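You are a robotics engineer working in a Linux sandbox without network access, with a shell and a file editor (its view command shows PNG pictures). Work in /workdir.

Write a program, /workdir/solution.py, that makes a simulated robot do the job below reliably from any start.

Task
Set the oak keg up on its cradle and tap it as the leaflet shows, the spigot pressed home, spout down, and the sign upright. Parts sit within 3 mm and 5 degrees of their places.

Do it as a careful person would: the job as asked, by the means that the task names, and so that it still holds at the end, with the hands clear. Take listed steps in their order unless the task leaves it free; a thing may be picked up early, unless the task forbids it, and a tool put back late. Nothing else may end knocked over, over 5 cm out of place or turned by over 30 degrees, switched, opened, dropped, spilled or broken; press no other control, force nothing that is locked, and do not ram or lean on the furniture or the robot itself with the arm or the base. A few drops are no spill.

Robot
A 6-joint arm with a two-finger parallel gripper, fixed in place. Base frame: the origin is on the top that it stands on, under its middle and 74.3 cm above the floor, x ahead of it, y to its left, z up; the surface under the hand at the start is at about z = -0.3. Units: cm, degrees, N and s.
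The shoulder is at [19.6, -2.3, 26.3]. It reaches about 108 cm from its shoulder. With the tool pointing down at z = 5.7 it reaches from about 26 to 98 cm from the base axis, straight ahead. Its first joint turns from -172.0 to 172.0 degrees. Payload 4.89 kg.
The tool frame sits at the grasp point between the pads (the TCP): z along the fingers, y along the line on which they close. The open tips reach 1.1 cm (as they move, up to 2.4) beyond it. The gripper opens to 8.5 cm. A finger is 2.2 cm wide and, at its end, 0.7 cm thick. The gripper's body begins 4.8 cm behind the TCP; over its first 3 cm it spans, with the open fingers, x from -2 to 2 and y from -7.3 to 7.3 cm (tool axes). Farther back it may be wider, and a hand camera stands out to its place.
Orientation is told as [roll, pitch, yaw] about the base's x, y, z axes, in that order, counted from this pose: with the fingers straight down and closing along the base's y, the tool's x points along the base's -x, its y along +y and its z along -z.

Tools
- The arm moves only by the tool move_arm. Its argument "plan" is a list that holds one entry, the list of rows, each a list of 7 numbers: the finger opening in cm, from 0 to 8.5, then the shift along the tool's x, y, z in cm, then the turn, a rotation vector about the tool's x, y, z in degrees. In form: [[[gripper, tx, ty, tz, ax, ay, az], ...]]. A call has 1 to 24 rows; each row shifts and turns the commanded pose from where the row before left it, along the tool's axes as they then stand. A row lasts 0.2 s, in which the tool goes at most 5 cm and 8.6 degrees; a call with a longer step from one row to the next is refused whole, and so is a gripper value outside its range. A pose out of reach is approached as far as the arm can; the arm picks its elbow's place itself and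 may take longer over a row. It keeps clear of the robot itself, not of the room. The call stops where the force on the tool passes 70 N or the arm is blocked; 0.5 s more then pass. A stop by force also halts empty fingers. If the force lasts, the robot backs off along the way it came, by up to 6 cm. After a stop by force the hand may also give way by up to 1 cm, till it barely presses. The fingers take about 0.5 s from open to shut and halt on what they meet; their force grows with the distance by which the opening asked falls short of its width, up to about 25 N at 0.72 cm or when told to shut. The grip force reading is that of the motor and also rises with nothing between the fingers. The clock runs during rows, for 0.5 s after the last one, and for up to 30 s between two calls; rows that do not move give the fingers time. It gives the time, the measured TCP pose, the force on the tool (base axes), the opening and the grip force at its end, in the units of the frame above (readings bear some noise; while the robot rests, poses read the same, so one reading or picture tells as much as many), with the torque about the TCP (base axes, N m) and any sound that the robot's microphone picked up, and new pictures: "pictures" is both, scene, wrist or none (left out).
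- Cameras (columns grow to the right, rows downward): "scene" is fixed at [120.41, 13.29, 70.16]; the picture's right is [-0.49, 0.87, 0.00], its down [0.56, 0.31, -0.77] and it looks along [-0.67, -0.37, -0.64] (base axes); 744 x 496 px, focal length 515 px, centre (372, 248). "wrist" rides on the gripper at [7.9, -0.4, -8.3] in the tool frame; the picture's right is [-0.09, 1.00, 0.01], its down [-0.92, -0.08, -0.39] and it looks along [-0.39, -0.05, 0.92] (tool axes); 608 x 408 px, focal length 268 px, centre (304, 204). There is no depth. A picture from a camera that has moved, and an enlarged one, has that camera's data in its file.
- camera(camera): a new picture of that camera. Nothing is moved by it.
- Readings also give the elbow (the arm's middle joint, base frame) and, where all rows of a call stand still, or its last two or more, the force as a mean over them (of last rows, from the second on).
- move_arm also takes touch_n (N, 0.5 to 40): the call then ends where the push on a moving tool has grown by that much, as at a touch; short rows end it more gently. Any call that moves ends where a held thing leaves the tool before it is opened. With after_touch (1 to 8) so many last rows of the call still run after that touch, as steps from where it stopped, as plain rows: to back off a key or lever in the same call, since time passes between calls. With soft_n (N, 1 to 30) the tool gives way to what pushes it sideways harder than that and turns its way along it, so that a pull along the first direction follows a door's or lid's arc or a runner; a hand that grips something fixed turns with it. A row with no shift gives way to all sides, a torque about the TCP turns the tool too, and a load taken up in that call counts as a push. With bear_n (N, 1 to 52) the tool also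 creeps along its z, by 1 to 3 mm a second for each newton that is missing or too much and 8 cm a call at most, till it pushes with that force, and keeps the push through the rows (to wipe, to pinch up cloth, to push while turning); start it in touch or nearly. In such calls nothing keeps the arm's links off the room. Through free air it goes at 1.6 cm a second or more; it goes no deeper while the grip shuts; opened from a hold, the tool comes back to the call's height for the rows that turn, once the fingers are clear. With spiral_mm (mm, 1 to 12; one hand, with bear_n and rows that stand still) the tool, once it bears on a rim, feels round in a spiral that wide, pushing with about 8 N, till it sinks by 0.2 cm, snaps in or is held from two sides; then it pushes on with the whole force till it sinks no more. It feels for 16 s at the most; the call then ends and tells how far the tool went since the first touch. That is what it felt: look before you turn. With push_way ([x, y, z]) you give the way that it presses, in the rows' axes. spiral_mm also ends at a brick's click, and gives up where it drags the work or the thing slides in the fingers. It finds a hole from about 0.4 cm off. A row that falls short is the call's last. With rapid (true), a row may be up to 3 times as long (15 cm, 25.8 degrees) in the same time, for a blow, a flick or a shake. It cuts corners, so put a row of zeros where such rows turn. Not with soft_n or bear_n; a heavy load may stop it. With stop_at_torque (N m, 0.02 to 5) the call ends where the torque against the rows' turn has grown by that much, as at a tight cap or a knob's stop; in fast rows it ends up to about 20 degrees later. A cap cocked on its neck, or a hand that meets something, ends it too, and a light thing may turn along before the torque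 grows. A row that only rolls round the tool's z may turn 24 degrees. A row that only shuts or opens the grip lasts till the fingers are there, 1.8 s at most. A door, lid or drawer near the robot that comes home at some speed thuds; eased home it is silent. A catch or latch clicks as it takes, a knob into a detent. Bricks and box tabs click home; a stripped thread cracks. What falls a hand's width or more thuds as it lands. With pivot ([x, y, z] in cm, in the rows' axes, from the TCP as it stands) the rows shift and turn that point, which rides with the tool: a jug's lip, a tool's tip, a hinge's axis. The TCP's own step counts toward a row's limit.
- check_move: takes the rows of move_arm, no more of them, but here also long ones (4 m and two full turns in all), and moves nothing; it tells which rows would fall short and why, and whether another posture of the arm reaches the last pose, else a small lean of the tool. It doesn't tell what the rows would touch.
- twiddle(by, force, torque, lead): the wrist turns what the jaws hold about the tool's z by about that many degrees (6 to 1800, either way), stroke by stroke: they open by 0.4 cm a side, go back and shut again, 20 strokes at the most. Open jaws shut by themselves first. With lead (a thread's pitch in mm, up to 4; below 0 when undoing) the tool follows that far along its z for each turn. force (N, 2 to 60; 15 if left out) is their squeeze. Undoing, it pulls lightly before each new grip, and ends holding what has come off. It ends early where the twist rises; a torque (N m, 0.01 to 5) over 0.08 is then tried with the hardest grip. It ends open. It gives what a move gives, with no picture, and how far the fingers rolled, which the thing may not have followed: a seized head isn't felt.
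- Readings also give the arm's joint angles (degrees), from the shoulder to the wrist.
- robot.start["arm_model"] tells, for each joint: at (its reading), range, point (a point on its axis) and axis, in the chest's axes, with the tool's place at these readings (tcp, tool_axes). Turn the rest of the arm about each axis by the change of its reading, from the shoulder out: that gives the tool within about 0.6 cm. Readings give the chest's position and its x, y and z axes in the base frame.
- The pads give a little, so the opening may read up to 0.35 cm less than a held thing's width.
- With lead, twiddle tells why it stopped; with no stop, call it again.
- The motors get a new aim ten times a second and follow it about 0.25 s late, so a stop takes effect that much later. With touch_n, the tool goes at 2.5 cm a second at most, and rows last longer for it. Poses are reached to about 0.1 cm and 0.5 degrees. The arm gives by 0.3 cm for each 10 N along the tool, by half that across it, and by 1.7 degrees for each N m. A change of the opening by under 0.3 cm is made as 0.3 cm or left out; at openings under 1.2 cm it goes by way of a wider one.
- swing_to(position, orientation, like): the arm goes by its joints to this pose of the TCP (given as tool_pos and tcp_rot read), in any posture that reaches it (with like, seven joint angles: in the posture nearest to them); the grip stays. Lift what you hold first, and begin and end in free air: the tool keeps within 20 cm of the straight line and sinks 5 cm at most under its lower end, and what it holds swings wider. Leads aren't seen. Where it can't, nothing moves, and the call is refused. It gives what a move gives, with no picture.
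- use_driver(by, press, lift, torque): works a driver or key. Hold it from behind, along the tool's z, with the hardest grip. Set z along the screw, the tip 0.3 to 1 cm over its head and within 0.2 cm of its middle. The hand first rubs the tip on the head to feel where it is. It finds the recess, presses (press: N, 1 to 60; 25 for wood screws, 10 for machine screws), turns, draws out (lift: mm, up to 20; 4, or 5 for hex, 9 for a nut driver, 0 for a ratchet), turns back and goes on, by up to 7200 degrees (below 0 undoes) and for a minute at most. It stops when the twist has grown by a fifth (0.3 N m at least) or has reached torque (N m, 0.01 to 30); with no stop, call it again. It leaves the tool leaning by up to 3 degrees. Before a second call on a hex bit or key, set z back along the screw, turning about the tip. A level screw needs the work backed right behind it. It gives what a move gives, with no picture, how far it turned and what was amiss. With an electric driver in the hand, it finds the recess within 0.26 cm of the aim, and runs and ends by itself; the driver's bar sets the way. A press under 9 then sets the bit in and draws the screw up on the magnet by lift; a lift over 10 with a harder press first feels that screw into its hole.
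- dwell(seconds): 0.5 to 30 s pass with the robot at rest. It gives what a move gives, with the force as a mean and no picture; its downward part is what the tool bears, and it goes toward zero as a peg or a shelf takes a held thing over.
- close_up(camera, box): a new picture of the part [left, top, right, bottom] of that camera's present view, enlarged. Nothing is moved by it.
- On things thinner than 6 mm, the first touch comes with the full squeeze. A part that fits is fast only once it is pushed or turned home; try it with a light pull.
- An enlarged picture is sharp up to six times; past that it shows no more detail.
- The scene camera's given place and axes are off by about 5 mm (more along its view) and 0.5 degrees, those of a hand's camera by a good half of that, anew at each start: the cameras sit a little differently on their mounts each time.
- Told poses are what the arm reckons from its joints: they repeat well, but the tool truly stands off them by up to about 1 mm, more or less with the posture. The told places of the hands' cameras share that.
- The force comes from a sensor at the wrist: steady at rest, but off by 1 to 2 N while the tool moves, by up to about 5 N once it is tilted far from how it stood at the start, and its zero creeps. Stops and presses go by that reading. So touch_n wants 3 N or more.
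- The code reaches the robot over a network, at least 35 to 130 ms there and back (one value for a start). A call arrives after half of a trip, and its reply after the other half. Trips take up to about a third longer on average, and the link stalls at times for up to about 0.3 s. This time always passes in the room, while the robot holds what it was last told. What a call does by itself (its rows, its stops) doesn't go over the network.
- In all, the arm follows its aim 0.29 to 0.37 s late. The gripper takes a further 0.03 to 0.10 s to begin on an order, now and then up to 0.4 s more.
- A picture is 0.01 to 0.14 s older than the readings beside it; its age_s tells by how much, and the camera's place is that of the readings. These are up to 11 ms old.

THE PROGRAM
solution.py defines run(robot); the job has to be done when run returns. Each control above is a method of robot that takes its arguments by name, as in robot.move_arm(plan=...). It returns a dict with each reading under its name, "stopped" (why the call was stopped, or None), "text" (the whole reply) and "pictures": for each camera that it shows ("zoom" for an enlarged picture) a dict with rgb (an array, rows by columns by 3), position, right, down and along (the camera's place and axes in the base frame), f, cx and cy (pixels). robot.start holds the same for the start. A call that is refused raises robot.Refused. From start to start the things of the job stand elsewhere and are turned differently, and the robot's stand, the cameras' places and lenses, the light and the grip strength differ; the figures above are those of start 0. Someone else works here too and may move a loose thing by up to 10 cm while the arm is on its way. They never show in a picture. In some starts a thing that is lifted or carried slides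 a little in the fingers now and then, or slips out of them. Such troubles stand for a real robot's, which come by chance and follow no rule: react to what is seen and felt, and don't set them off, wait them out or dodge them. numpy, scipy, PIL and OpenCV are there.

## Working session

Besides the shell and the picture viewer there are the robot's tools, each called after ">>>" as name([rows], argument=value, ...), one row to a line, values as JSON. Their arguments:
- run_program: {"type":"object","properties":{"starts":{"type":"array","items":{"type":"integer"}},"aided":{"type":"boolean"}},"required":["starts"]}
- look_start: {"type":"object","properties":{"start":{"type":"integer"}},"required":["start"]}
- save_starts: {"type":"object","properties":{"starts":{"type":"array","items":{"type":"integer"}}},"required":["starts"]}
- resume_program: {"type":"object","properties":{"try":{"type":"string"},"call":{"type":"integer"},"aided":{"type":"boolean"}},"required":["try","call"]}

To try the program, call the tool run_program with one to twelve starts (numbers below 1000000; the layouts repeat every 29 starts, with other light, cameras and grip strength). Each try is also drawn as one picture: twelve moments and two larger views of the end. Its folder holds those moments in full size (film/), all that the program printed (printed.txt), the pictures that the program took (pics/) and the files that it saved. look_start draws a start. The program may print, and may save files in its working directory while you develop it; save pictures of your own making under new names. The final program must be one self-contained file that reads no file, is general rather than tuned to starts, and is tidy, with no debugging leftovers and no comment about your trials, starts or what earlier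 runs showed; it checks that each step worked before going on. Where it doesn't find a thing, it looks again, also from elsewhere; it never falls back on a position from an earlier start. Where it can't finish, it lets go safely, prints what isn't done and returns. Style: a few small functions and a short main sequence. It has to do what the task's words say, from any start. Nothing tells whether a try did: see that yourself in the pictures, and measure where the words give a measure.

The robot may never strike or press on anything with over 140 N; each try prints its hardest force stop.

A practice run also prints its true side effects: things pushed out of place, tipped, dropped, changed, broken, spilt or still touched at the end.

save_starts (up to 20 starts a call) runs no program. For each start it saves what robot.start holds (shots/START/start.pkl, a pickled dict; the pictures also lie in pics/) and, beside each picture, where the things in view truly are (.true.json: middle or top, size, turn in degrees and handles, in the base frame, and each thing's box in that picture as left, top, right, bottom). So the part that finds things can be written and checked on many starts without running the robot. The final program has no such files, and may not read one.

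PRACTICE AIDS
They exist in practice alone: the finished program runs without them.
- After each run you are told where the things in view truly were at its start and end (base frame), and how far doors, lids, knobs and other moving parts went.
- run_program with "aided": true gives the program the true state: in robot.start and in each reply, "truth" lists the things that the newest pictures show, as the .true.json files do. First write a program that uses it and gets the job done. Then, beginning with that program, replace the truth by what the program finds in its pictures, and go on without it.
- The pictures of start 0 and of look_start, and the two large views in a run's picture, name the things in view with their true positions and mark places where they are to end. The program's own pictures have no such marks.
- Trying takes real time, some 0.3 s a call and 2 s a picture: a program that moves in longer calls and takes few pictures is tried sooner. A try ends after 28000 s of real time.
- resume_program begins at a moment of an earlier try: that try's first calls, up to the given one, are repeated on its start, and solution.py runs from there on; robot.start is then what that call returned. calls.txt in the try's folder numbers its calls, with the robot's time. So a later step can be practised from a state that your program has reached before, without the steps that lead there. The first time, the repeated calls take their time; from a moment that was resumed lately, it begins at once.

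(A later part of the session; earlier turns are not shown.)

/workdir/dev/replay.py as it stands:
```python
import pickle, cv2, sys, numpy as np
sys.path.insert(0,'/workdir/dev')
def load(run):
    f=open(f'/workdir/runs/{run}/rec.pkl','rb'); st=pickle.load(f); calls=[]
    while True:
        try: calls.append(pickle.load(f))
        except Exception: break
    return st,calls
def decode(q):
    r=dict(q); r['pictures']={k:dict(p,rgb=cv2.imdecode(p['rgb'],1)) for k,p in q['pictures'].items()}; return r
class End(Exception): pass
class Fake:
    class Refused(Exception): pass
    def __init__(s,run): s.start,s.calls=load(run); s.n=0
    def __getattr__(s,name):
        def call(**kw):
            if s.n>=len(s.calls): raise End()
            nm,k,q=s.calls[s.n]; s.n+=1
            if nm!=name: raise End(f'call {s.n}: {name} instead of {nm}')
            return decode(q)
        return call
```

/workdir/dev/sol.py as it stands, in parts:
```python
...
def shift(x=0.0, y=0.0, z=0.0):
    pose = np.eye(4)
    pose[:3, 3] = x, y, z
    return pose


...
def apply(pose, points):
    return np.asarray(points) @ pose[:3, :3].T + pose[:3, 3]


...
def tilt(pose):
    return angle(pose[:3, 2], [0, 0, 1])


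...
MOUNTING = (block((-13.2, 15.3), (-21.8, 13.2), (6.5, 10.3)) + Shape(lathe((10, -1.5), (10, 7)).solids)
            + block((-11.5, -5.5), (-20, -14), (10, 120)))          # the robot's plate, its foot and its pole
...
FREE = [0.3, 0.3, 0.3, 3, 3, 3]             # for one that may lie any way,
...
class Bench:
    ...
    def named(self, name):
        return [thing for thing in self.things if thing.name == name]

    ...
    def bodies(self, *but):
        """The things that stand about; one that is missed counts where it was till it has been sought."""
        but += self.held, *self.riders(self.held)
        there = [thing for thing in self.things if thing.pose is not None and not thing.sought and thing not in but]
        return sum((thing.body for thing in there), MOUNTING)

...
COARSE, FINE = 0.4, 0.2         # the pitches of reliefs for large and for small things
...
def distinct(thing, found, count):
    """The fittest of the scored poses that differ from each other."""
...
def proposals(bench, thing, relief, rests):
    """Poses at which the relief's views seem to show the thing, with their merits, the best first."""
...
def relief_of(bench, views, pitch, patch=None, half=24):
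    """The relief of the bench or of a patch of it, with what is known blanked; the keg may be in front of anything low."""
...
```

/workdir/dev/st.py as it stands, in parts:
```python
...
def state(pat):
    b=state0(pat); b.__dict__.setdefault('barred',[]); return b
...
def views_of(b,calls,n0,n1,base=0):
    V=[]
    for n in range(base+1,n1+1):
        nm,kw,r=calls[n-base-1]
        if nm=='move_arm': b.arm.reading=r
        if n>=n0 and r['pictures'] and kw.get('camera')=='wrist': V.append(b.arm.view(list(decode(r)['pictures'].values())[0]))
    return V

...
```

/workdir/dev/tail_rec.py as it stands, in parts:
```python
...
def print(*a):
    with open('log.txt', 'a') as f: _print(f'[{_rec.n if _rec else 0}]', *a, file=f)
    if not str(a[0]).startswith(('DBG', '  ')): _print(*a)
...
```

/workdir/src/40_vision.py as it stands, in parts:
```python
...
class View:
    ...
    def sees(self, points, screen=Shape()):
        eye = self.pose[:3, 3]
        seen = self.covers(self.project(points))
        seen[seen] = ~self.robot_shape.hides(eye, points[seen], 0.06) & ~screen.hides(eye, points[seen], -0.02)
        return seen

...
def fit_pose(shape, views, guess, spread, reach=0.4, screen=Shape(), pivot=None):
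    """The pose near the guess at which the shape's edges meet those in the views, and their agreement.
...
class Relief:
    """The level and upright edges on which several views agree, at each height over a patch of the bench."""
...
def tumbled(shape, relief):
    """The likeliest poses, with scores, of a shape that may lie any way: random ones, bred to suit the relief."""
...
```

View /workdir/tmp/a.png

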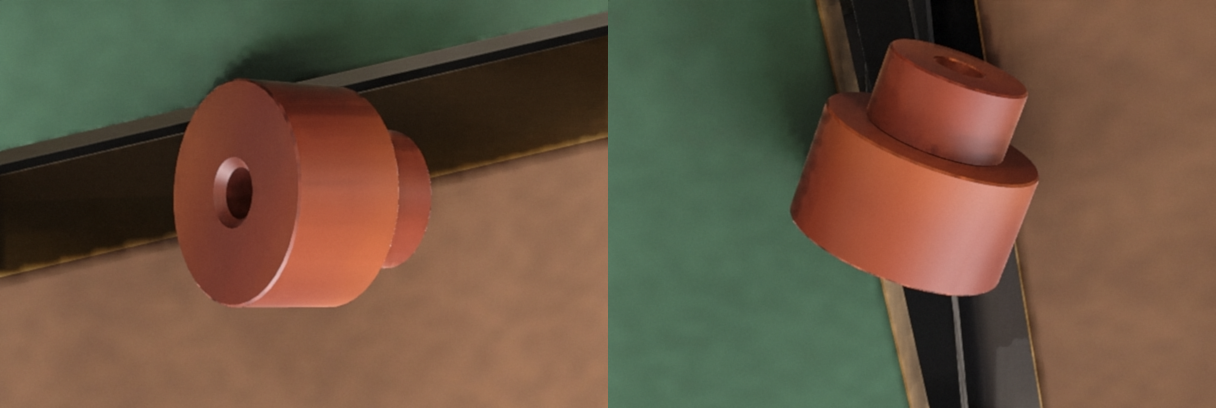

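```bash
cd /workdir && cat > tmp/h.py <<'E'
from st import *
import time
st,calls=load('075_start5112')
b=state('075_start5112/state_721*'); t=b.named('bung')[0]
V=views_of(b,calls,914,917)
for v in V: v.doubt=0.06
print(len(V))
true=np.array([34.1,56.4,0.8])
for low in (0,1.2):
    rel=Relief(V,shift(34.51,56.12,b.level-low),3+t.shape.radius,3+t.shape.radius,0.06+0.015*t.shape.radius,MOUNTING)
    fits=[fit_pose(t.shape,V,p,FREE,0.4,b.bodies(t)) for _,p in distinct(t,tumbled(t.shape,rel),20)]
    p,a=max(fits,key=lambda f:f[1]); print(low,a,apply(p,t.shape.middle),tilt(p),apply(p,t.shape.skin)[:,2].min()-b.level)
for n0,n1 in ((680,721),(746,783),(814,850),(870,906)):
    W=views_of(b,calls,n0,n1)
    for half,rim in (((64,42),4.5),((68,46),8.5)):
        sol.BENCH_HALF,sol.RIM=half,rim
        t0=time.time(); rel=relief_of(b,W,FINE); pr=proposals(b,t,rel,t.rests)
        print(n0,len(W),half,sum(v.sees(true[None])[0] for v in W),[(round(float(m),3),round(float(norm(apply(p,t.shape.middle)-true)),1)) for m,p in pr[:12:2]],round(time.time()-t0))
E
./P tmp/h.py
```

```text
2
0 0.40516582230919945 [36.84 53.21  5.75] 61.87807680580586 4.472625820947954
1.2 0.4274937098917543 [28.63 54.09  7.56] 80.61826408929417 6.212102202393354
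680 20 (64, 42) 2 [(0.029, 0.4), (0.023, 80.8), (0.02, 74.0), (0.019, 54.3), (0.016, 74.2), (0.014, 58.4)] 6
680 20 (68, 46) 2 [(0.043, 0.5), (0.031, 0.5), (0.025, 0.3), (0.023, 80.8), (0.02, 74.0), (0.019, 54.3)] 6
746 18 (64, 42) 1 [(0.067, 80.8), (0.02, 74.0), (0.017, 74.2), (0.013, 54.3), (0.012, 54.3), (0.012, 54.4)] 5
746 18 (68, 46) 1 [(0.067, 80.8), (0.02, 74.0), (0.017, 74.2), (0.013, 54.3), (0.013, 0.6), (0.012, 54.3)] 5
814 18 (64, 42) 6 [(0.066, 80.9), (0.029, 74.0), (0.023, 74.0), (0.022, 106.4), (0.021, 55.1), (0.017, 74.0)] 5
814 18 (68, 46) 6 [(0.066, 80.9), (0.029, 74.0), (0.023, 74.0), (0.022, 106.4), (0.021, 55.1), (0.017, 74.0)] 5
870 18 (64, 42) 0 [(0.086, 80.8), (0.044, 73.5), (0.025, 73.5), (0.023, 73.4), (0.022, 53.4), (0.021, 53.7)] 5
870 18 (68, 46) 0 [(0.086, 80.8), (0.044, 73.5), (0.025, 73.5), (0.023, 73.4), (0.022, 53.4), (0.021, 53.7)] 5
```

>>> run_program(starts=[5113,5114,5115,5116,5117,5118], aided=true)

```text
start 5113: the program ran to its end; ended at 1238 s after 818 calls; force stops 0; side effects: none; picture: runs/076_start5113/film.png
truly, at the start (base frame, cm): cradle rail middle [76.8, -25.1, 1.2], turned -114.0 degrees; cradle saddle middle [49.2, -25.7, 1.9], turned -6.0 degrees; cradle rail middle [85.2, -43.9, 1.2], turned -36.0 degrees; cradle saddle middle [100.1, -19.1, 1.9], turned 147.0 degrees; small oak keg middle [38.9, 7.6, 6.8], turned -43.0 degrees; spigot handle middle [58.9, 6.8, 1.2], turned -30.0 degrees; wooden bung middle [29.3, 24.4, 0.5], turned -24.0 degrees; vent peg middle [65.0, -37.5, 0.9], turned -42.0 degrees; copper drip dish middle [40.9, -6.1, 0.4], turned -47.0 degrees; chalk sign middle [92.4, -28.2, 2.3], turned -43.0 degrees; wooden spigot middle [79.3, -10.4, 2.3],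 turned -43.0 degrees; keg leaflet middle [76.9, 12.8, 12.1], turned -43.0 degrees
truly, at the end (base frame, cm): cradle rail middle [54.8, -5.9, 1.9], turned -133.0 degrees; cradle saddle middle [60.8, -5.6, 3.7], turned -43.0 degrees; cradle rail middle [61.0, -11.6, 1.9], turned 47.0 degrees; cradle saddle middle [55.0, -11.8, 3.7], turned 137.0 degrees; small oak keg middle [57.9, -8.7, 10.5], turned -43.0 degrees; spigot handle middle [50.9, -16.4, 8.4], turned -43.0 degrees; wooden bung middle [58.0, -8.7, 17.5], turned -113.0 degrees; vent peg middle [58.0, -8.7, 18.8], turned -127.0 degrees; copper drip dish middle [50.8, -16.3, 1.2], turned -164.0 degrees; chalk sign middle [54.4, -21.6, 2.6], turned -43.0 degrees; wooden spigot middle [52.2, -14.8, 6.3], turned -43.0 degrees; keg leaflet middle [76.9, 12.8, 12.1], turned -43.0 degrees
the rail has slipped out
the rail has slipped out
there is no way to the rail
there is no way to the rail
the saddle has slipped out
the arm was stopped: stopped in row 1: the held thing left the tool; the commanded pose is now the measured one
The keg is set up and tapped.
real 1075 s, robot 832 s, cpu 211

start 5114: the program ran to its end; ended at 1133 s after 739 calls; force stops 0; side effects: none; picture: runs/076_start5114/film.png
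truly, at the start (base frame, cm): cradle rail middle [98.5, -7.7, 1.6], turned 5.0 degrees; cradle saddle middle [61.8, -39.4, 2.3], turned 91.0 degrees; cradle rail middle [78.0, -35.8, 1.6], turned -34.0 degrees; cradle saddle middle [106.0, -25.1, 2.3], turned 66.0 degrees; small oak keg middle [40.2, 7.9, 7.3], turned -41.0 degrees; spigot handle middle [87.1, -10.3, 1.6], turned 38.0 degrees; wooden bung middle [30.0, 17.9, 0.9], turned -124.0 degrees; vent peg middle [68.4, 2.3, 1.3], turned -79.0 degrees; copper drip dish middle [38.0, -13.0, 0.8], turned -98.0 degrees; chalk sign middle [95.0, -25.7, 2.7], turned -41.0 degrees; wooden spigot middle [81.2, -8.5, 2.7], turned -41.0 degrees; keg leaflet middle [74.2, 19.2, 12.5], turned -46.0 degrees
truly, at the end (base frame, cm): cradle rail middle [63.0, -10.4, 2.3], turned 49.0 degrees; cradle saddle middle [57.0, -10.9, 4.1], turned -41.0 degrees; cradle rail middle [56.6, -4.9, 2.3], turned 49.0 degrees; cradle saddle middle [62.6, -4.4, 4.1], turned 139.0 degrees; small oak keg middle [59.8, -7.7, 11.0], turned -40.0 degrees; spigot handle middle [53.0, -15.7, 8.9], turned -40.0 degrees; wooden bung middle [59.7, -7.7, 18.1], turned -48.0 degrees; vent peg middle [59.7, -7.7, 19.4], turned 102.0 degrees; copper drip dish middle [53.0, -15.5, 1.6], turned 156.0 degrees; chalk sign middle [56.8, -20.8, 3.0], turned 140.0 degrees; wooden spigot middle [54.3, -14.1, 6.7], turned -40.0 degrees; keg leaflet middle [74.2, 19.2, 12.5], turned -46.0 degrees
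the rail has slipped out
the bung has slipped out
The keg is set up and tapped.
real 963 s, robot 799 s, cpu 134

start 5115: the program ran to its end; ended at 937 s after 628 calls; force stops 0; side effects: none; picture: runs/076_start5115/film.png
truly, at the start (base frame, cm): cradle rail middle [11.0, -68.2, 2.0], turned -73.0 degrees; cradle saddle middle [14.6, -88.8, 2.7], turned -67.0 degrees; cradle rail middle [23.2, -79.1, 2.0], turned -80.0 degrees; cradle saddle middle [35.8, -83.1, 2.7], turned 171.0 degrees; small oak keg middle [30.0, -25.1, 7.9], turned -94.0 degrees; spigot handle middle [46.6, -79.0, 2.0], turned 176.0 degrees; wooden bung middle [43.6, -14.8, 1.3], turned -43.0 degrees; vent peg middle [31.0, -93.3, 1.7], turned 26.0 degrees; copper drip dish middle [52.8, -15.3, 1.2], turned -139.0 degrees; chalk sign middle [35.8, -89.1, 3.1], turned -94.0 degrees; wooden spigot middle [41.5, -67.6, 3.1], turned -94.0 degrees; keg leaflet middle [54.5, -42.7, 12.4], turned -99.0 degrees
truly, at the end (base frame, cm): cradle rail middle [29.7, -45.7, 2.7], turned -4.0 degrees; cradle saddle middle [33.8, -50.5, 4.6], turned -94.0 degrees; cradle rail middle [29.1, -54.5, 2.7], turned -4.0 degrees; cradle saddle middle [25.0, -49.9, 4.6], turned -94.0 degrees; small oak keg middle [29.5, -50.2, 11.8], turned -94.0 degrees; spigot handle middle [18.5, -49.4, 9.6], turned -94.0 degrees; wooden bung middle [29.4, -50.2, 19.2], turned 70.0 degrees; vent peg middle [29.4, -50.2, 20.6], turned 30.0 degrees; copper drip dish middle [18.4, -49.3, 2.0], turned -37.0 degrees; chalk sign middle [16.5, -55.8, 3.5], turned 86.0 degrees; wooden spigot middle [20.7, -49.6, 7.3], turned -94.0 degrees; keg leaflet middle [54.5, -42.7, 12.4], turned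 -99.0 degrees
The keg is set up and tapped.
real 742 s, robot 641 s, cpu 74

start 5116: the program ran to its end; ended at 964 s after 665 calls; force stops 0; side effects: none; picture: runs/076_start5116/film.png
truly, at the start (base frame, cm): cradle rail middle [32.4, -10.9, 1.6], turned -94.0 degrees; cradle saddle middle [6.1, -32.4, 2.3], turned -167.0 degrees; cradle rail middle [9.0, -52.2, 1.6], turned -164.0 degrees; cradle saddle middle [24.4, -54.6, 2.3], turned 76.0 degrees; small oak keg middle [73.5, -31.9, 7.6], turned 179.0 degrees; spigot handle middle [22.9, -21.9, 1.6], turned -112.0 degrees; wooden bung middle [72.5, -9.9, 0.9], turned -67.0 degrees; vent peg middle [20.9, -33.6, 1.3], turned -76.0 degrees; copper drip dish middle [81.7, -21.3, 0.8], turned -34.0 degrees; chalk sign middle [9.8, -40.6, 2.7], turned 179.0 degrees; wooden spigot middle [31.6, -45.4, 2.7], turned 179.0 degrees; keg leaflet middle [52.6, -63.1, 12.1], turned 168.0 degrees
truly, at the end (base frame, cm): cradle rail middle [44.1, -32.5, 2.4], turned 89.0 degrees; cradle saddle middle [48.6, -28.1, 4.3], turned 179.0 degrees; cradle rail middle [52.9, -32.7, 2.4], turned -91.0 degrees; cradle saddle middle [48.4, -37.1, 4.3], turned -1.0 degrees; small oak keg middle [48.5, -32.5, 11.5], turned 179.0 degrees; spigot handle middle [48.7, -21.4, 9.3], turned -1.0 degrees; wooden bung middle [48.6, -32.5, 18.9], turned 9.0 degrees; vent peg middle [48.6, -32.6, 20.3], turned -50.0 degrees; copper drip dish middle [48.8, -21.4, 1.6], turned -136.0 degrees; chalk sign middle [42.1, -19.8, 3.1], turned -2.0 degrees; wooden spigot middle [48.7, -23.6, 7.0], turned 179.0 degrees
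the sign is not where it was
The keg is set up and tapped.
real 810 s, robot 704 s, cpu 84

start 5117: the program ran to its end; ended at 941 s after 637 calls; force stops 0; side effects: none; picture: runs/076_start5117/film.png
truly, at the start (base frame, cm): cradle rail middle [33.8, -39.5, 1.1], turned -135.0 degrees; cradle saddle middle [23.9, -21.5, 1.8], turned -155.0 degrees; cradle rail middle [59.9, -6.2, 1.1], turned -130.0 degrees; cradle saddle middle [31.7, -8.3, 1.8], turned -12.0 degrees; small oak keg middle [68.0, 18.2, 6.8], turned -141.0 degrees; spigot handle middle [20.9, -3.3, 1.2], turned 30.0 degrees; wooden bung middle [81.2, 13.6, 0.5], turned -160.0 degrees; vent peg middle [12.8, -24.4, 0.9], turned -76.0 degrees; copper drip dish middle [80.4, 32.1, 0.4], turned 94.0 degrees; chalk sign middle [25.2, -29.8, 2.2], turned -141.0 degrees; wooden spigot middle [44.6, -19.4, 2.2], turned -141.0 degrees; keg leaflet middle [67.6, -19.7, 12.5], turned -143.0 degrees
truly, at the end (base frame, cm): cradle rail middle [46.0, -1.0, 1.9], turned -51.0 degrees; cradle saddle middle [46.6, 5.0, 3.7], turned -141.0 degrees; cradle rail middle [52.5, 4.3, 1.9], turned -51.0 degrees; cradle saddle middle [51.9, -1.6, 3.7], turned 39.0 degrees; small oak keg middle [49.3, 1.6, 10.5], turned -141.0 degrees; spigot handle middle [42.6, 9.8, 8.4], turned -140.0 degrees; wooden bung middle [49.3, 1.6, 17.6], turned 0.0 degrees; vent peg middle [49.3, 1.7, 18.9], turned 140.0 degrees; copper drip dish middle [42.6, 9.9, 1.1], turned 21.0 degrees; chalk sign middle [36.7, 6.8, 2.6], turned 39.0 degrees; wooden spigot middle [43.9, 8.2, 6.2], turned -141.0 degrees
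The keg is set up and tapped.
real 773 s, robot 656 s, cpu 89

start 5118: the program ran to its end; ended at 1019 s after 669 calls; force stops 0; side effects: none; picture: runs/076_start5118/film.png
truly, at the start (base frame, cm): cradle rail middle [39.4, -14.3, 1.1], turned -105.0 degrees; cradle saddle middle [30.7, -7.0, 1.8], turned -158.0 degrees; cradle rail middle [23.8, -49.5, 1.1], turned 61.0 degrees; cradle saddle middle [15.4, -26.1, 1.8], turned 3.0 degrees; small oak keg middle [78.0, -22.6, 7.0], turned 178.0 degrees; spigot handle middle [36.0, -27.2, 1.1], turned 97.0 degrees; wooden bung middle [65.8, -31.4, 0.4], turned 124.0 degrees; vent peg middle [30.1, -37.4, 0.8], turned 31.0 degrees; copper drip dish middle [101.4, -30.6, 0.3], turned -97.0 degrees; chalk sign middle [14.1, -30.7, 2.2], turned 178.0 degrees; wooden spigot middle [35.9, -35.7, 2.2], turned 178.0 degrees
truly, at the end (base frame, cm): cradle rail middle [48.5, -22.7, 1.9], turned -92.0 degrees; cradle saddle middle [52.8, -27.3, 3.8], turned -2.0 degrees; cradle rail middle [57.3, -23.0, 1.9], turned 88.0 degrees; cradle saddle middle [53.1, -18.4, 3.8], turned -2.0 degrees; small oak keg middle [52.9, -22.9, 10.9], turned 178.0 degrees; spigot handle middle [53.3, -11.9, 8.8], turned 179.0 degrees; wooden bung middle [53.0, -23.0, 18.4], turned 117.0 degrees; vent peg middle [53.0, -23.0, 19.8], turned 80.0 degrees; copper drip dish middle [53.4, -11.7, 1.1], turned -179.0 degrees; chalk sign middle [46.6, -10.1, 2.6], turned -2.0 degrees; wooden spigot middle [53.2, -14.1, 6.5], turned 178.0 degrees
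the sign is not where it was
The keg is set up and tapped.
real 833 s, robot 714 s, cpu 90
```

```bash
cd /workdir && ./L 076_start5113 | grep -n -B14 -A14 "the arm was stopped"; ./S 076
```

```text
132-[444] base [0.05 0. 0.01 0.07 0.02 -0.13] 0.64
133-[445] over [-0.02 -0.02 2.01 -0.09 0.26 -0.03] [-0.2 0. -0.2]
134-[446] base [0.02 0.02 0.03 0.04 -0. -0.11] 0.58
135-[447] over [0.01 -0.04 1.63 -0.06 0.28 -0.05] [0.1 -0.1 -0.1]
136-[448] down [0. -0.03 -0.11 -0.06 0.28 -0.05] [-0.1 0. 0.8]
137-[454] register [-0.03 0.03 -0.01 0. 0. 0.01] 0.8
138-[458] register [-0. 0.04 -0. 0. 0. 0.01] 0.77
139-[458] seen saddle [0. 0.04 -0.1 0.05 -0.3 -0.02] 0.9
140-[458] inspected saddle [0.03 0.04 -0.17 0.02 -0.02 -0.18]
141-[458] ==== saddle [-2.02 45.8 10.21]
142-[463] before saddle [-0.01 -0.05 -0.11 -0.13 0.04 0.08] 0.94 lean 20 cost 25 4
143-[465] grip 1.29 1.3 [-0.38 -0.53 0.99] None
144-[466] the saddle has slipped out
145-[468] STOP stopped in row 1: the held thing left the tool; the commanded pose is now the measured one
146:[468] the arm was stopped: stopped in row 1: the held thing left the tool; the commanded pose is now the measured one
147-[476] seen saddle [-0.23 -0.08 -0.17 0.03 -0.01 -4.14] 0.92
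148-[476] ==== saddle [-2.02 45.56 6.07]
149-[481] before saddle [0. -0.03 -0.07 -0.13 0.14 0.07] 0.93 lean 10 cost 19 15
150-[483] grip 1.29 1.3 [-0.04 -0.43 0.67] None
151-[486] hold [0.04 -0. -0.13 0.11 0.02 0.08] 0.86 0.89 0.87
152-[493] hold [0.04 0.02 -0.02 -0.16 0.29 0.08] 0.8 0.86 0.86
153-[493] base [0.03 0.05 0. 0.03 0.02 0.] 0.79
154-[494] over [0.05 0. 1.99 -0.2 0.07 -0.] [0.1 -0.2 -0.3]
155-[496] hold [-0.07 -0.02 -0.02 -0.04 -0.01 -0.04] 0.74 0.85 0.81
156-[496] base [-0.01 0.02 -0.02 0.02 0.01 0.02] 0.76
157-[497] over [-0.01 0.01 1.54 -0.23 0.07 -0.06] [0. -0.2 -0.2]
158-[498] down [-0.02 -0.06 -0.12 -0.23 0.27 0.04] [0.3 -0.5 0.8]
159-[504] register [0.01 0.02 -0.01 0. 0. -0.01] 0.87
160-[508] register [-0.01 0.02 -0.02 0. 0. -0.01] 0.83
## 076_start5113
keg.86 o.0 rac.86 rai.89 rai.92 sad.91 sad.92 sta.85 spi.94 sig.85 dis.94 o.80 bun.94 peg.92 han.93 rai.88 rai.79 | hold min 0.54
173:rail 203:rail 
  216 STOP stopped in row 18: the held thing left the tool; the commanded po <thud> 
  216 the rail has slipped out 249:rail 279:rail 
  291 STOP stopped in row 15: the held thing left the tool; the commanded po <thud> 
  291 the rail has slipped out 324:rail 353:rail 
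  353 there is no way to the rail 353:rail 
  353 there is no way to the rail 353:rail 382:rail spiral 428:saddle 458:saddle 
  466 the saddle has slipped out 
  468 STOP stopped in row 1: the held thing left the tool; the commanded pos 
  468 the arm was stopped: stopped in row 1: the held thing left the tool; the commanded pose is now the measured one 476:saddle 508:dish 540:keg 570:spigot J <snap> pull -0.43 616:handle 664:bung 708:peg 761:sign 
  818 The keg is set up and tapped. 
  818 real 1075 s, robot 832 s, cpu 211
## 076_start5114
keg.86 o.04 rac.86 rai.93 rai.95 sad.92 sad.91 sta.89 spi.96 sig.91 dis.96 o.80 bun.95 peg.91 han.95 rai.88 bun.85 | hold min 0.67
172:rail spiral 207:rail 
  215 STOP stopped in row 5: the held thing left the tool; the commanded pos 
  215 the rail has slipped out 247:rail 281:rail spiral 315:saddle 347:saddle 378:dish 410:keg 440:spigot <snap> pull -0.51 pull -0.21 486:handle J J J J 538:bung 
  551 STOP stopped in row 14: the held thing left the tool; the commanded po <thud> 
  551 the bung has slipped out 580:bung 626:peg 681:sign 
  739 The keg is set up and tapped. 
  739 real 963 s, robot 799 s, cpu 134
## 076_start5115
keg.84 o.3 rac.87 rai.93 rai.9 sad.93 sad.91 sta.82 spi.96 sig.92 dis.95 o.80 bun.95 peg.94 han.96 | hold min 0.75
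166:rail spiral 198:rail spiral spiral 241:saddle 273:saddle 304:dish 338:keg 368:spigot <snap> pull -0.34 pull -0.14 417:handle 465:bung 513:peg 570:sign 
  628 The keg is set up and tapped. 
  628 real 742 s, robot 641 s, cpu 74
## 076_start5116
keg.84 o.01 rac.9 rai.89 rai.86 sad.92 sad.94 sta.83 spi.96 sig.91 dis.87 o.80 bun.95 peg.92 han.9 sig.89 | hold min 0.79
178:rail spiral 211:rail spiral 244:saddle 276:saddle 310:dish 344:keg 376:spigot J <snap> pull -0.32 422:handle 469:bung 518:peg 572:sign 
  577 the sign is not where it was 607:sign final saddle [-0.18 0.21 0.14] True 
  665 The keg is set up and tapped. 
  665 real 810 s, robot 704 s, cpu 84
## 076_start5117
keg.85 o.03 rac.86 rai.87 rai.88 sad.94 sad.93 sta.82 spi.96 sig.91 dis.94 o.80 bun.95 peg.9 han.95 | hold min 0.76
177:rail spiral 211:rail spiral 245:saddle spiral 281:saddle 314:dish 345:keg 377:spigot J <snap> pull -0.59 pull -0.12 425:handle J J 480:bung 526:peg 579:sign final keg [0.1 0.29 0.06] True final saddle [-0.14 0.24 0.21] True final spigot [0.15 0.24 0.99] True 
  637 The keg is set up and tapped. 
  637 real 773 s, robot 656 s, cpu 89
## 076_start5118
keg.83 o.16 rac.87 rai.9 rai.88 sad.92 sad.91 sta.81 spi.94 sig.91 dis.95 o.80 bun.95 peg.92 han.96 sig.9 | hold min 0.68
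175:rail 205:rail 239:saddle 270:saddle spiral 303:dish spiral 339:keg 371:spigot <snap> pull -0.29 pull -0.14 418:handle 465:bung 514:peg 568:sign 
  573 the sign is not where it was 604:sign spiral final rail [-0.18 0.21 0.51] True 
  669 The keg is set up and tapped. 
  669 real 833 s, robot 714 s, cpu 90
```

>>> run_program(starts=[5119,5120,5121,5122,5123,5125], aided=true)

```text
start 5119: the program ran to its end; ended at 1377 s after 867 calls; force stops 0; side effects: none; picture: runs/077_start5119/film.png
truly, at the start (base frame, cm): cradle rail middle [62.1, -24.7, 1.8], turned 94.0 degrees; cradle saddle middle [15.6, -35.6, 2.6], turned -95.0 degrees; cradle rail middle [28.1, -20.3, 1.8], turned -104.0 degrees; cradle saddle middle [1.3, -31.3, 2.6], turned -102.0 degrees; small oak keg middle [72.6, -37.0, 7.9], turned 176.0 degrees; spigot handle middle [14.6, -47.9, 1.9], turned 44.0 degrees; wooden bung middle [69.8, -21.3, 1.1], turned 10.0 degrees; vent peg middle [42.1, -46.4, 1.5], turned -87.0 degrees; copper drip dish middle [90.7, -47.8, 1.0], turned 86.0 degrees; chalk sign middle [8.5, -42.5, 3.0], turned 176.0 degrees; wooden spigot middle [30.1, -48.4, 3.0], turned 176.0 degrees
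truly, at the end (base frame, cm): cradle rail middle [43.1, -36.0, 2.6], turned 86.0 degrees; cradle saddle middle [47.3, -40.9, 4.6], turned 176.0 degrees; cradle rail middle [52.0, -36.7, 2.6], turned -94.0 degrees; cradle saddle middle [47.9, -31.8, 4.6], turned 176.0 degrees; small oak keg middle [47.6, -36.4, 11.8], turned 176.0 degrees; spigot handle middle [48.4, -25.3, 9.6], turned -4.0 degrees; wooden bung middle [47.6, -36.4, 19.4], turned -96.0 degrees; vent peg middle [47.7, -36.4, 20.8], turned -114.0 degrees; copper drip dish middle [48.4, -25.1, 1.8], turned 71.0 degrees; chalk sign middle [41.7, -23.1, 3.4], turned -5.0 degrees; wooden spigot middle [48.2, -27.5, 7.3], turned 176.0 degrees
the rail has slipped out
the rail has slid too far in the fingers
the dish is not where it was
The keg is set up and tapped.
real 1132 s, robot 894 s, cpu 197

start 5120: the program ran to its end; ended at 963 s after 673 calls; force stops 0; side effects: none; picture: runs/077_start5120/film.png
truly, at the start (base frame, cm): cradle rail middle [35.7, 12.4, 1.0], turned 63.0 degrees; cradle saddle middle [46.3, 0.1, 1.7], turned -176.0 degrees; cradle rail middle [24.3, -23.1, 1.0], turned 51.0 degrees; cradle saddle middle [46.3, -34.2, 1.7], turned 155.0 degrees; small oak keg middle [75.0, 32.5, 6.7], turned -134.0 degrees; spigot handle middle [42.4, -21.5, 1.1], turned 103.0 degrees; wooden bung middle [99.9, 45.3, 0.3], turned -115.0 degrees; vent peg middle [61.7, 1.0, 0.7], turned 86.0 degrees; copper drip dish middle [85.5, 44.0, 0.2], turned 126.0 degrees; chalk sign middle [37.8, -19.9, 2.1], turned -134.0 degrees; wooden spigot middle [56.0, -7.3, 2.1], turned -134.0 degrees; keg leaflet middle [77.8, -4.9, 12.0], turned -133.0 degrees
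truly, at the end (base frame, cm): cradle rail middle [61.3, 17.0, 1.8], turned -44.0 degrees; cradle saddle middle [55.2, 16.9, 3.6], turned 46.0 degrees; cradle saddle middle [61.3, 10.9, 3.6], turned 46.0 degrees; small oak keg middle [58.3, 13.9, 10.5], turned -135.0 degrees; spigot handle middle [50.8, 21.4, 8.4], turned 46.0 degrees; wooden bung middle [58.3, 13.8, 17.6], turned -112.0 degrees; vent peg middle [58.3, 13.8, 19.0], turned 34.0 degrees; copper drip dish middle [50.7, 21.3, 1.0], turned -128.0 degrees; chalk sign middle [45.1, 17.9, 2.5], turned 46.0 degrees; wooden spigot middle [52.2, 19.9, 6.2], turned -135.0 degrees
the rail has slipped out
the sign is not where it was
The keg is set up and tapped.
real 781 s, robot 654 s, cpu 94

start 5121: the program ran to its end; ended at 1056 s after 700 calls; force stops 0; side effects: none; picture: runs/077_start5121/film.png
truly, at the start (base frame, cm): cradle rail middle [24.5, -86.8, 1.7], turned -84.0 degrees; cradle saddle middle [29.6, -75.6, 2.4], turned -102.0 degrees; cradle rail middle [2.5, -61.1, 1.7], turned -15.0 degrees; cradle saddle middle [49.1, -87.8, 2.4], turned 62.0 degrees; small oak keg middle [30.0, -26.5, 7.4], turned -95.0 degrees; spigot handle middle [27.4, -97.5, 1.7], turned -116.0 degrees; wooden bung middle [10.8, -47.5, 1.0], turned 111.0 degrees; vent peg middle [24.0, -72.9, 1.4], turned 134.0 degrees; chalk sign middle [34.8, -90.7, 2.8], turned -95.0 degrees; wooden spigot middle [40.7, -69.4, 2.8], turned -95.0 degrees
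truly, at the end (base frame, cm): cradle rail middle [29.3, -47.3, 2.4], turned -5.0 degrees; cradle saddle middle [24.7, -51.2, 4.2], turned -95.0 degrees; cradle rail middle [28.6, -55.8, 2.4], turned 175.0 degrees; cradle saddle middle [33.2, -51.9, 4.2], turned -95.0 degrees; small oak keg middle [28.9, -51.6, 11.1], turned -95.0 degrees; spigot handle middle [18.4, -50.6, 9.0], turned 84.0 degrees; wooden bung middle [28.9, -51.6, 18.2], turned 114.0 degrees; vent peg middle [28.9, -51.7, 19.5], turned 167.0 degrees; copper drip dish middle [18.3, -50.6, 1.7], turned -58.0 degrees; chalk sign middle [16.4, -56.8, 3.1], turned 85.0 degrees; wooden spigot middle [20.5, -50.8, 6.8], turned -95.0 degrees
the handle has slipped out
The keg is set up and tapped.
real 902 s, robot 733 s, cpu 128

start 5122: the program ran to its end; ended at 1104 s after 722 calls; force stops 0; side effects: none; picture: runs/077_start5122/film.png
truly, at the start (base frame, cm): cradle rail middle [16.5, -61.9, 1.8], turned -157.0 degrees; cradle saddle middle [36.6, -18.2, 2.5], turned 160.0 degrees; cradle rail middle [23.6, -36.4, 1.8], turned 97.0 degrees; cradle saddle middle [12.5, -31.0, 2.5], turned -12.0 degrees; small oak keg middle [68.6, -40.8, 7.7], turned 174.0 degrees; spigot handle middle [-2.4, -30.3, 1.9], turned 109.0 degrees; wooden bung middle [60.4, -29.2, 1.1], turned 168.0 degrees; vent peg middle [16.8, -19.7, 1.5], turned -114.0 degrees; copper drip dish middle [83.2, -21.6, 1.0], turned -54.0 degrees; chalk sign middle [4.4, -44.1, 2.9], turned 174.0 degrees; wooden spigot middle [25.7, -50.7, 2.9], turned 174.0 degrees
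truly, at the end (base frame, cm): cradle rail middle [48.0, -39.7, 2.6], turned -96.0 degrees; cradle saddle middle [43.3, -43.7, 4.5], turned 174.0 degrees; cradle rail middle [39.3, -38.8, 2.6], turned 84.0 degrees; cradle saddle middle [44.2, -34.9, 4.5], turned -6.0 degrees; small oak keg middle [43.7, -39.3, 11.5], turned 174.0 degrees; spigot handle middle [44.9, -28.5, 9.4], turned 174.0 degrees; wooden bung middle [43.8, -39.3, 18.9], turned 72.0 degrees; vent peg middle [43.8, -39.3, 20.2], turned -65.0 degrees; copper drip dish middle [44.9, -28.3, 1.8], turned -21.0 degrees; chalk sign middle [38.4, -26.1, 3.3], turned -6.0 degrees; wooden spigot middle [44.6, -30.6, 7.1], turned 174.0 degrees
the dish is not where it was
there is no way to the handle
the sign has slipped out
The keg is set up and tapped.
real 896 s, robot 747 s, cpu 114

start 5123: the program ran to its end; ended at 977 s after 658 calls; force stops 0; side effects: none; picture: runs/077_start5123/film.png
truly, at the start (base frame, cm): cradle rail middle [28.6, -33.4, 1.8], turned -100.0 degrees; cradle saddle middle [6.2, -56.3, 2.5], turned 16.0 degrees; cradle rail middle [25.1, -26.9, 1.8], turned -111.0 degrees; cradle saddle middle [22.2, -59.3, 2.5], turned -79.0 degrees; small oak keg middle [73.0, -35.4, 7.5], turned 176.0 degrees; spigot handle middle [9.7, -32.9, 1.9], turned -148.0 degrees; wooden bung middle [73.4, -50.4, 1.2], turned -108.0 degrees; vent peg middle [34.4, -18.4, 1.5], turned 39.0 degrees; copper drip dish middle [84.0, -25.3, 1.1], turned 100.0 degrees; chalk sign middle [8.9, -41.1, 2.9], turned 176.0 degrees; wooden spigot middle [30.2, -46.7, 2.9], turned 176.0 degrees; keg leaflet middle [47.5, -65.7, 12.5], turned 180.0 degrees
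truly, at the end (base frame, cm): cradle rail middle [52.2, -35.0, 2.5], turned -94.0 degrees; cradle saddle middle [47.7, -39.0, 4.3], turned -4.0 degrees; cradle rail middle [43.8, -34.4, 2.5], turned 86.0 degrees; cradle saddle middle [48.3, -30.5, 4.3], turned 176.0 degrees; small oak keg middle [48.0, -34.7, 11.2], turned 176.0 degrees; spigot handle middle [48.8, -24.2, 9.1], turned -4.0 degrees; wooden bung middle [48.1, -34.8, 18.3], turned 107.0 degrees; vent peg middle [48.1, -34.8, 19.6], turned 165.0 degrees; copper drip dish middle [48.8, -24.1, 1.8], turned -161.0 degrees; chalk sign middle [42.5, -22.2, 3.3], turned -4.0 degrees; wooden spigot middle [48.6, -26.3, 6.9], turned 176.0 degrees
the sign is not where it was
The keg is set up and tapped.
real 825 s, robot 708 s, cpu 87

start 5125: the program ran to its end; ended at 972 s after 672 calls; force stops 0; side effects: none; picture: runs/077_start5125/film.png
truly, at the start (base frame, cm): cradle rail middle [0.2, -61.6, 1.1], turned -4.0 degrees; cradle saddle middle [52.8, -73.4, 1.8], turned -117.0 degrees; cradle rail middle [19.7, -74.9, 1.1], turned 15.0 degrees; cradle saddle middle [16.9, -94.3, 1.8], turned 109.0 degrees; small oak keg middle [27.5, -26.8, 7.0], turned -91.0 degrees; spigot handle middle [30.4, -63.6, 1.2], turned -108.0 degrees; vent peg middle [40.8, -60.1, 0.8], turned -48.0 degrees; copper drip dish middle [9.2, -46.5, 0.3], turned -2.0 degrees; chalk sign middle [36.4, -90.4, 2.2], turned -91.0 degrees; wooden spigot middle [41.0, -68.7, 2.2], turned -91.0 degrees
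truly, at the end (base frame, cm): cradle rail middle [28.2, -47.4, 1.9], turned -1.0 degrees; cradle saddle middle [23.7, -51.8, 3.8], turned 89.0 degrees; cradle rail middle [28.0, -56.2, 1.9], turned -1.0 degrees; cradle saddle middle [32.5, -52.0, 3.8], turned -91.0 degrees; small oak keg middle [28.2, -51.9, 10.9], turned -91.0 degrees; spigot handle middle [17.2, -51.6, 8.7], turned -92.0 degrees; wooden bung middle [28.2, -51.9, 18.3], turned -132.0 degrees; vent peg middle [28.2, -52.0, 19.7], turned 135.0 degrees; copper drip dish middle [17.1, -51.5, 1.1], turned -143.0 degrees; chalk sign middle [15.5, -58.2, 2.6], turned 89.0 degrees; wooden spigot middle [19.4, -51.7, 6.5], turned -91.0 degrees; keg leaflet middle [55.0, -42.6, 12.4], turned -86.0 degrees
The keg is set up and tapped.
real 782 s, robot 659 s, cpu 82
```

>>> run_program(starts=[5126,5128,5129,5130,5131,5132], aided=true)

```text
start 5126: the program ran to its end; ended at 1023 s after 698 calls; force stops 0; side effects: none; picture: runs/078_start5126/film.png
truly, at the start (base frame, cm): cradle rail middle [29.2, -34.6, 0.9], turned -115.0 degrees; cradle saddle middle [17.7, -48.3, 1.6], turned 173.0 degrees; cradle rail middle [20.1, -25.8, 0.9], turned 93.0 degrees; cradle saddle middle [4.6, -26.6, 1.6], turned -27.0 degrees; small oak keg middle [71.9, -30.3, 6.6], turned -177.0 degrees; spigot handle middle [20.4, -53.9, 0.9], turned -96.0 degrees; wooden bung middle [60.3, -38.0, 0.2], turned -67.0 degrees; vent peg middle [0.8, -42.7, 0.6], turned -93.0 degrees; copper drip dish middle [86.5, -17.4, 0.1], turned 80.0 degrees; chalk sign middle [8.9, -43.3, 2.0], turned -177.0 degrees; wooden spigot middle [30.7, -46.5, 2.0], turned -177.0 degrees
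truly, at the end (base frame, cm): cradle rail middle [51.2, -32.3, 1.7], turned -87.0 degrees; cradle saddle middle [47.2, -36.8, 3.5], turned -177.0 degrees; cradle rail middle [42.7, -32.7, 1.7], turned 93.0 degrees; cradle saddle middle [46.8, -28.2, 3.5], turned 3.0 degrees; small oak keg middle [47.0, -32.5, 10.3], turned -177.0 degrees; spigot handle middle [46.5, -21.9, 8.3], turned 3.0 degrees; wooden bung middle [47.0, -32.5, 17.5], turned 141.0 degrees; vent peg middle [47.1, -32.5, 18.8], turned 0.0 degrees; copper drip dish middle [46.5, -21.9, 0.9], turned -177.0 degrees; chalk sign middle [40.0, -20.6, 2.4], turned 3.0 degrees; wooden spigot middle [46.6, -24.0, 6.1], turned -177.0 degrees
the sign is not where it was
the sign has slipped out
The keg is set up and tapped.
real 842 s, robot 716 s, cpu 102

start 5128: the program ran to its end; ended at 1092 s after 704 calls; force stops 0; side effects: none; picture: runs/078_start5128/film.png
truly, at the start (base frame, cm): cradle rail middle [31.5, -24.9, 0.9], turned -91.0 degrees; cradle saddle middle [23.8, -21.5, 1.6], turned 102.0 degrees; cradle rail middle [17.0, -57.4, 0.9], turned 143.0 degrees; cradle saddle middle [20.2, -34.2, 1.6], turned -25.0 degrees; small oak keg middle [70.7, -35.6, 6.6], turned 175.0 degrees; spigot handle middle [-2.3, -41.7, 1.0], turned 61.0 degrees; wooden bung middle [70.0, -48.8, 0.2], turned 27.0 degrees; vent peg middle [15.7, -27.3, 0.6], turned 109.0 degrees; copper drip dish middle [90.7, -41.1, 0.2], turned -75.0 degrees; chalk sign middle [6.6, -40.4, 2.0], turned 175.0 degrees; wooden spigot middle [27.8, -46.4, 2.0], turned 175.0 degrees
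truly, at the end (base frame, cm): cradle rail middle [41.5, -34.1, 1.6], turned -95.0 degrees; cradle saddle middle [45.4, -38.7, 3.4], turned -5.0 degrees; cradle rail middle [49.9, -34.8, 1.6], turned 85.0 degrees; cradle saddle middle [46.1, -30.2, 3.4], turned 175.0 degrees; small oak keg middle [45.7, -34.5, 10.3], turned 175.0 degrees; spigot handle middle [46.6, -24.1, 8.2], turned 175.0 degrees; wooden bung middle [45.8, -34.6, 17.3], turned -133.0 degrees; vent peg middle [45.8, -34.6, 18.6], turned -45.0 degrees; copper drip dish middle [46.6, -24.1, 0.9], turned -110.0 degrees; chalk sign middle [40.4, -22.1, 2.4], turned -5.0 degrees; wooden spigot middle [46.4, -26.2, 6.0], turned 175.0 degrees
the rail has slipped out
the rail has slipped out
The keg is set up and tapped.
real 896 s, robot 776 s, cpu 94

start 5129: the program ran to its end; ended at 879 s after 627 calls; force stops 0; side effects: none; picture: runs/078_start5129/film.png
truly, at the start (base frame, cm): cradle rail middle [26.7, -95.4, 1.5], turned -102.0 degrees; cradle saddle middle [21.6, -100.0, 2.2], turned -99.0 degrees; cradle rail middle [27.3, -76.9, 1.5], turned 6.0 degrees; cradle saddle middle [15.9, -69.3, 2.2], turned -154.0 degrees; small oak keg middle [31.7, -28.1, 7.2], turned -92.0 degrees; spigot handle middle [48.2, -76.8, 1.6], turned -68.0 degrees; wooden bung middle [36.1, -18.4, 0.9], turned 17.0 degrees; vent peg middle [27.5, -81.6, 1.3], turned -82.0 degrees; copper drip dish middle [44.5, -11.9, 0.8], turned 125.0 degrees; chalk sign middle [39.3, -92.0, 2.6], turned -92.0 degrees; wooden spigot middle [44.3, -70.5, 2.6], turned -92.0 degrees; keg leaflet middle [62.7, -48.6, 12.9], turned -99.0 degrees
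truly, at the end (base frame, cm): cradle rail middle [31.6, -57.4, 2.3], turned -2.0 degrees; cradle saddle middle [36.0, -53.3, 4.1], turned -92.0 degrees; cradle rail middle [32.0, -49.0, 2.3], turned -2.0 degrees; cradle saddle middle [27.5, -53.0, 4.1], turned 88.0 degrees; small oak keg middle [31.8, -53.2, 10.9], turned -92.0 degrees; spigot handle middle [21.3, -52.7, 8.8], turned 87.0 degrees; wooden bung middle [31.9, -53.3, 18.0], turned -149.0 degrees; vent peg middle [31.9, -53.3, 19.3], turned -24.0 degrees; copper drip dish middle [21.1, -52.8, 1.5], turned 119.0 degrees; chalk sign middle [19.4, -59.1, 3.0], turned 88.0 degrees; wooden spigot middle [23.4, -52.8, 6.6], turned -92.0 degrees
The keg is set up and tapped.
real 719 s, robot 621 s, cpu 76

start 5130: the program ran to its end; ended at 918 s after 629 calls; force stops 0; side effects: none; picture: runs/078_start5130/film.png
truly, at the start (base frame, cm): cradle rail middle [33.3, -17.0, 1.2], turned 78.0 degrees; cradle saddle middle [19.9, -18.3, 1.9], turned 129.0 degrees; cradle rail middle [17.4, -29.3, 1.2], turned 17.0 degrees; cradle saddle middle [7.5, -58.6, 1.9], turned -22.0 degrees; small oak keg middle [72.1, -33.2, 7.0], turned 176.0 degrees; spigot handle middle [33.7, -37.2, 1.2], turned 13.0 degrees; wooden bung middle [83.3, -28.4, 0.5], turned -76.0 degrees; copper drip dish middle [94.1, -42.8, 0.4], turned -61.0 degrees; chalk sign middle [8.1, -39.4, 2.3], turned 176.0 degrees; wooden spigot middle [29.6, -44.9, 2.3], turned 176.0 degrees
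truly, at the end (base frame, cm): cradle rail middle [51.4, -33.0, 2.0], turned 86.0 degrees; cradle saddle middle [47.4, -28.3, 3.8], turned 176.0 degrees; cradle rail middle [42.8, -32.4, 2.0], turned -94.0 degrees; cradle saddle middle [46.9, -37.1, 3.8], turned 176.0 degrees; small oak keg middle [47.1, -32.8, 10.9], turned 176.0 degrees; spigot handle middle [47.8, -21.9, 8.7], turned 177.0 degrees; wooden bung middle [47.1, -32.8, 18.2], turned 42.0 degrees; vent peg middle [47.1, -32.9, 19.5], turned 57.0 degrees; copper drip dish middle [47.7, -21.7, 1.2], turned -119.0 degrees; chalk sign middle [41.2, -20.0, 2.7], turned -4.0 degrees; wooden spigot middle [47.7, -24.1, 6.5], turned 176.0 degrees
The keg is set up and tapped.
real 765 s, robot 668 s, cpu 75

start 5131: the program ran to its end; ended at 902 s after 617 calls; force stops 0; side effects: none; picture: runs/078_start5131/film.png
truly, at the start (base frame, cm): cradle rail middle [48.5, 11.3, 1.9], turned 125.0 degrees; cradle saddle middle [26.7, 16.9, 2.5], turned -98.0 degrees; cradle rail middle [20.1, 29.9, 1.9], turned 23.0 degrees; cradle saddle middle [15.5, 34.7, 2.5], turned 33.0 degrees; small oak keg middle [21.7, 78.6, 7.6], turned -86.0 degrees; spigot handle middle [46.0, 31.8, 1.9], turned -39.0 degrees; wooden bung middle [35.7, 91.9, 1.2], turned -148.0 degrees; vent peg middle [23.1, 24.6, 1.6], turned 90.0 degrees; copper drip dish middle [-0.8, 91.9, 1.1], turned 164.0 degrees; chalk sign middle [36.8, 16.1, 2.9], turned -86.0 degrees; wooden spigot middle [39.2, 38.0, 2.9], turned -86.0 degrees; keg leaflet middle [48.0, 70.3, 12.5], turned -87.0 degrees
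truly, at the end (base frame, cm): cradle rail middle [24.4, 58.0, 2.6], turned -176.0 degrees; cradle saddle middle [20.5, 53.5, 4.4], turned -86.0 degrees; cradle rail middle [25.1, 49.6, 2.6], turned 4.0 degrees; cradle saddle middle [29.0, 54.2, 4.4], turned -86.0 degrees; small oak keg middle [24.7, 53.8, 11.3], turned -86.0 degrees; spigot handle middle [14.1, 53.0, 9.3], turned -85.0 degrees; wooden bung middle [24.7, 53.9, 18.5], turned 9.0 degrees; vent peg middle [24.8, 53.9, 19.8], turned 47.0 degrees; copper drip dish middle [14.1, 52.9, 1.9], turned 134.0 degrees; chalk sign middle [13.1, 46.5, 3.3], turned 94.0 degrees; wooden spigot middle [16.2, 53.2, 7.0], turned -86.0 degrees
The keg is set up and tapped.
real 726 s, robot 628 s, cpu 76

start 5132: the program ran to its end; ended at 974 s after 685 calls; force stops 0; side effects: none; picture: runs/078_start5132/film.png
truly, at the start (base frame, cm): cradle rail middle [34.4, -18.7, 1.5], turned 81.0 degrees; cradle saddle middle [12.9, -50.8, 2.2], turned 34.0 degrees; cradle rail middle [47.5, -42.7, 1.5], turned 0.0 degrees; cradle saddle middle [20.4, -22.8, 2.2], turned -146.0 degrees; small oak keg middle [74.5, -28.4, 7.2], turned -180.0 degrees; spigot handle middle [23.7, -46.3, 1.6], turned -48.0 degrees; wooden bung middle [63.6, -30.7, 0.9], turned -83.0 degrees; vent peg middle [30.7, -19.7, 1.2], turned -10.0 degrees; copper drip dish middle [82.7, -4.0, 0.8], turned 16.0 degrees; chalk sign middle [11.1, -39.1, 2.6], turned -180.0 degrees; wooden spigot middle [32.7, -43.0, 2.6], turned -180.0 degrees; keg leaflet middle [61.2, -55.3, 12.5], turned 179.0 degrees
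truly, at the end (base frame, cm): cradle rail middle [45.3, -29.7, 2.2], turned -90.0 degrees; cradle saddle middle [49.5, -25.4, 4.0], turned 0.0 degrees; cradle rail middle [53.7, -29.6, 2.2], turned -90.0 degrees; cradle saddle middle [49.6, -33.9, 4.0], turned -180.0 degrees; small oak keg middle [49.6, -29.7, 10.8], turned -180.0 degrees; spigot handle middle [49.5, -19.2, 8.8], turned 0.0 degrees; wooden bung middle [49.6, -29.7, 17.8], turned 31.0 degrees; vent peg middle [49.7, -29.8, 19.1], turned -36.0 degrees; copper drip dish middle [49.5, -19.2, 1.5], turned 77.0 degrees; chalk sign middle [43.1, -17.7, 3.0], turned 0.0 degrees; wooden spigot middle [49.5, -21.3, 6.6], turned -180.0 degrees
the rail has slipped out
the rail has slipped out
the dish has slipped out
The keg is set up and tapped.
real 780 s, robot 676 s, cpu 82
```

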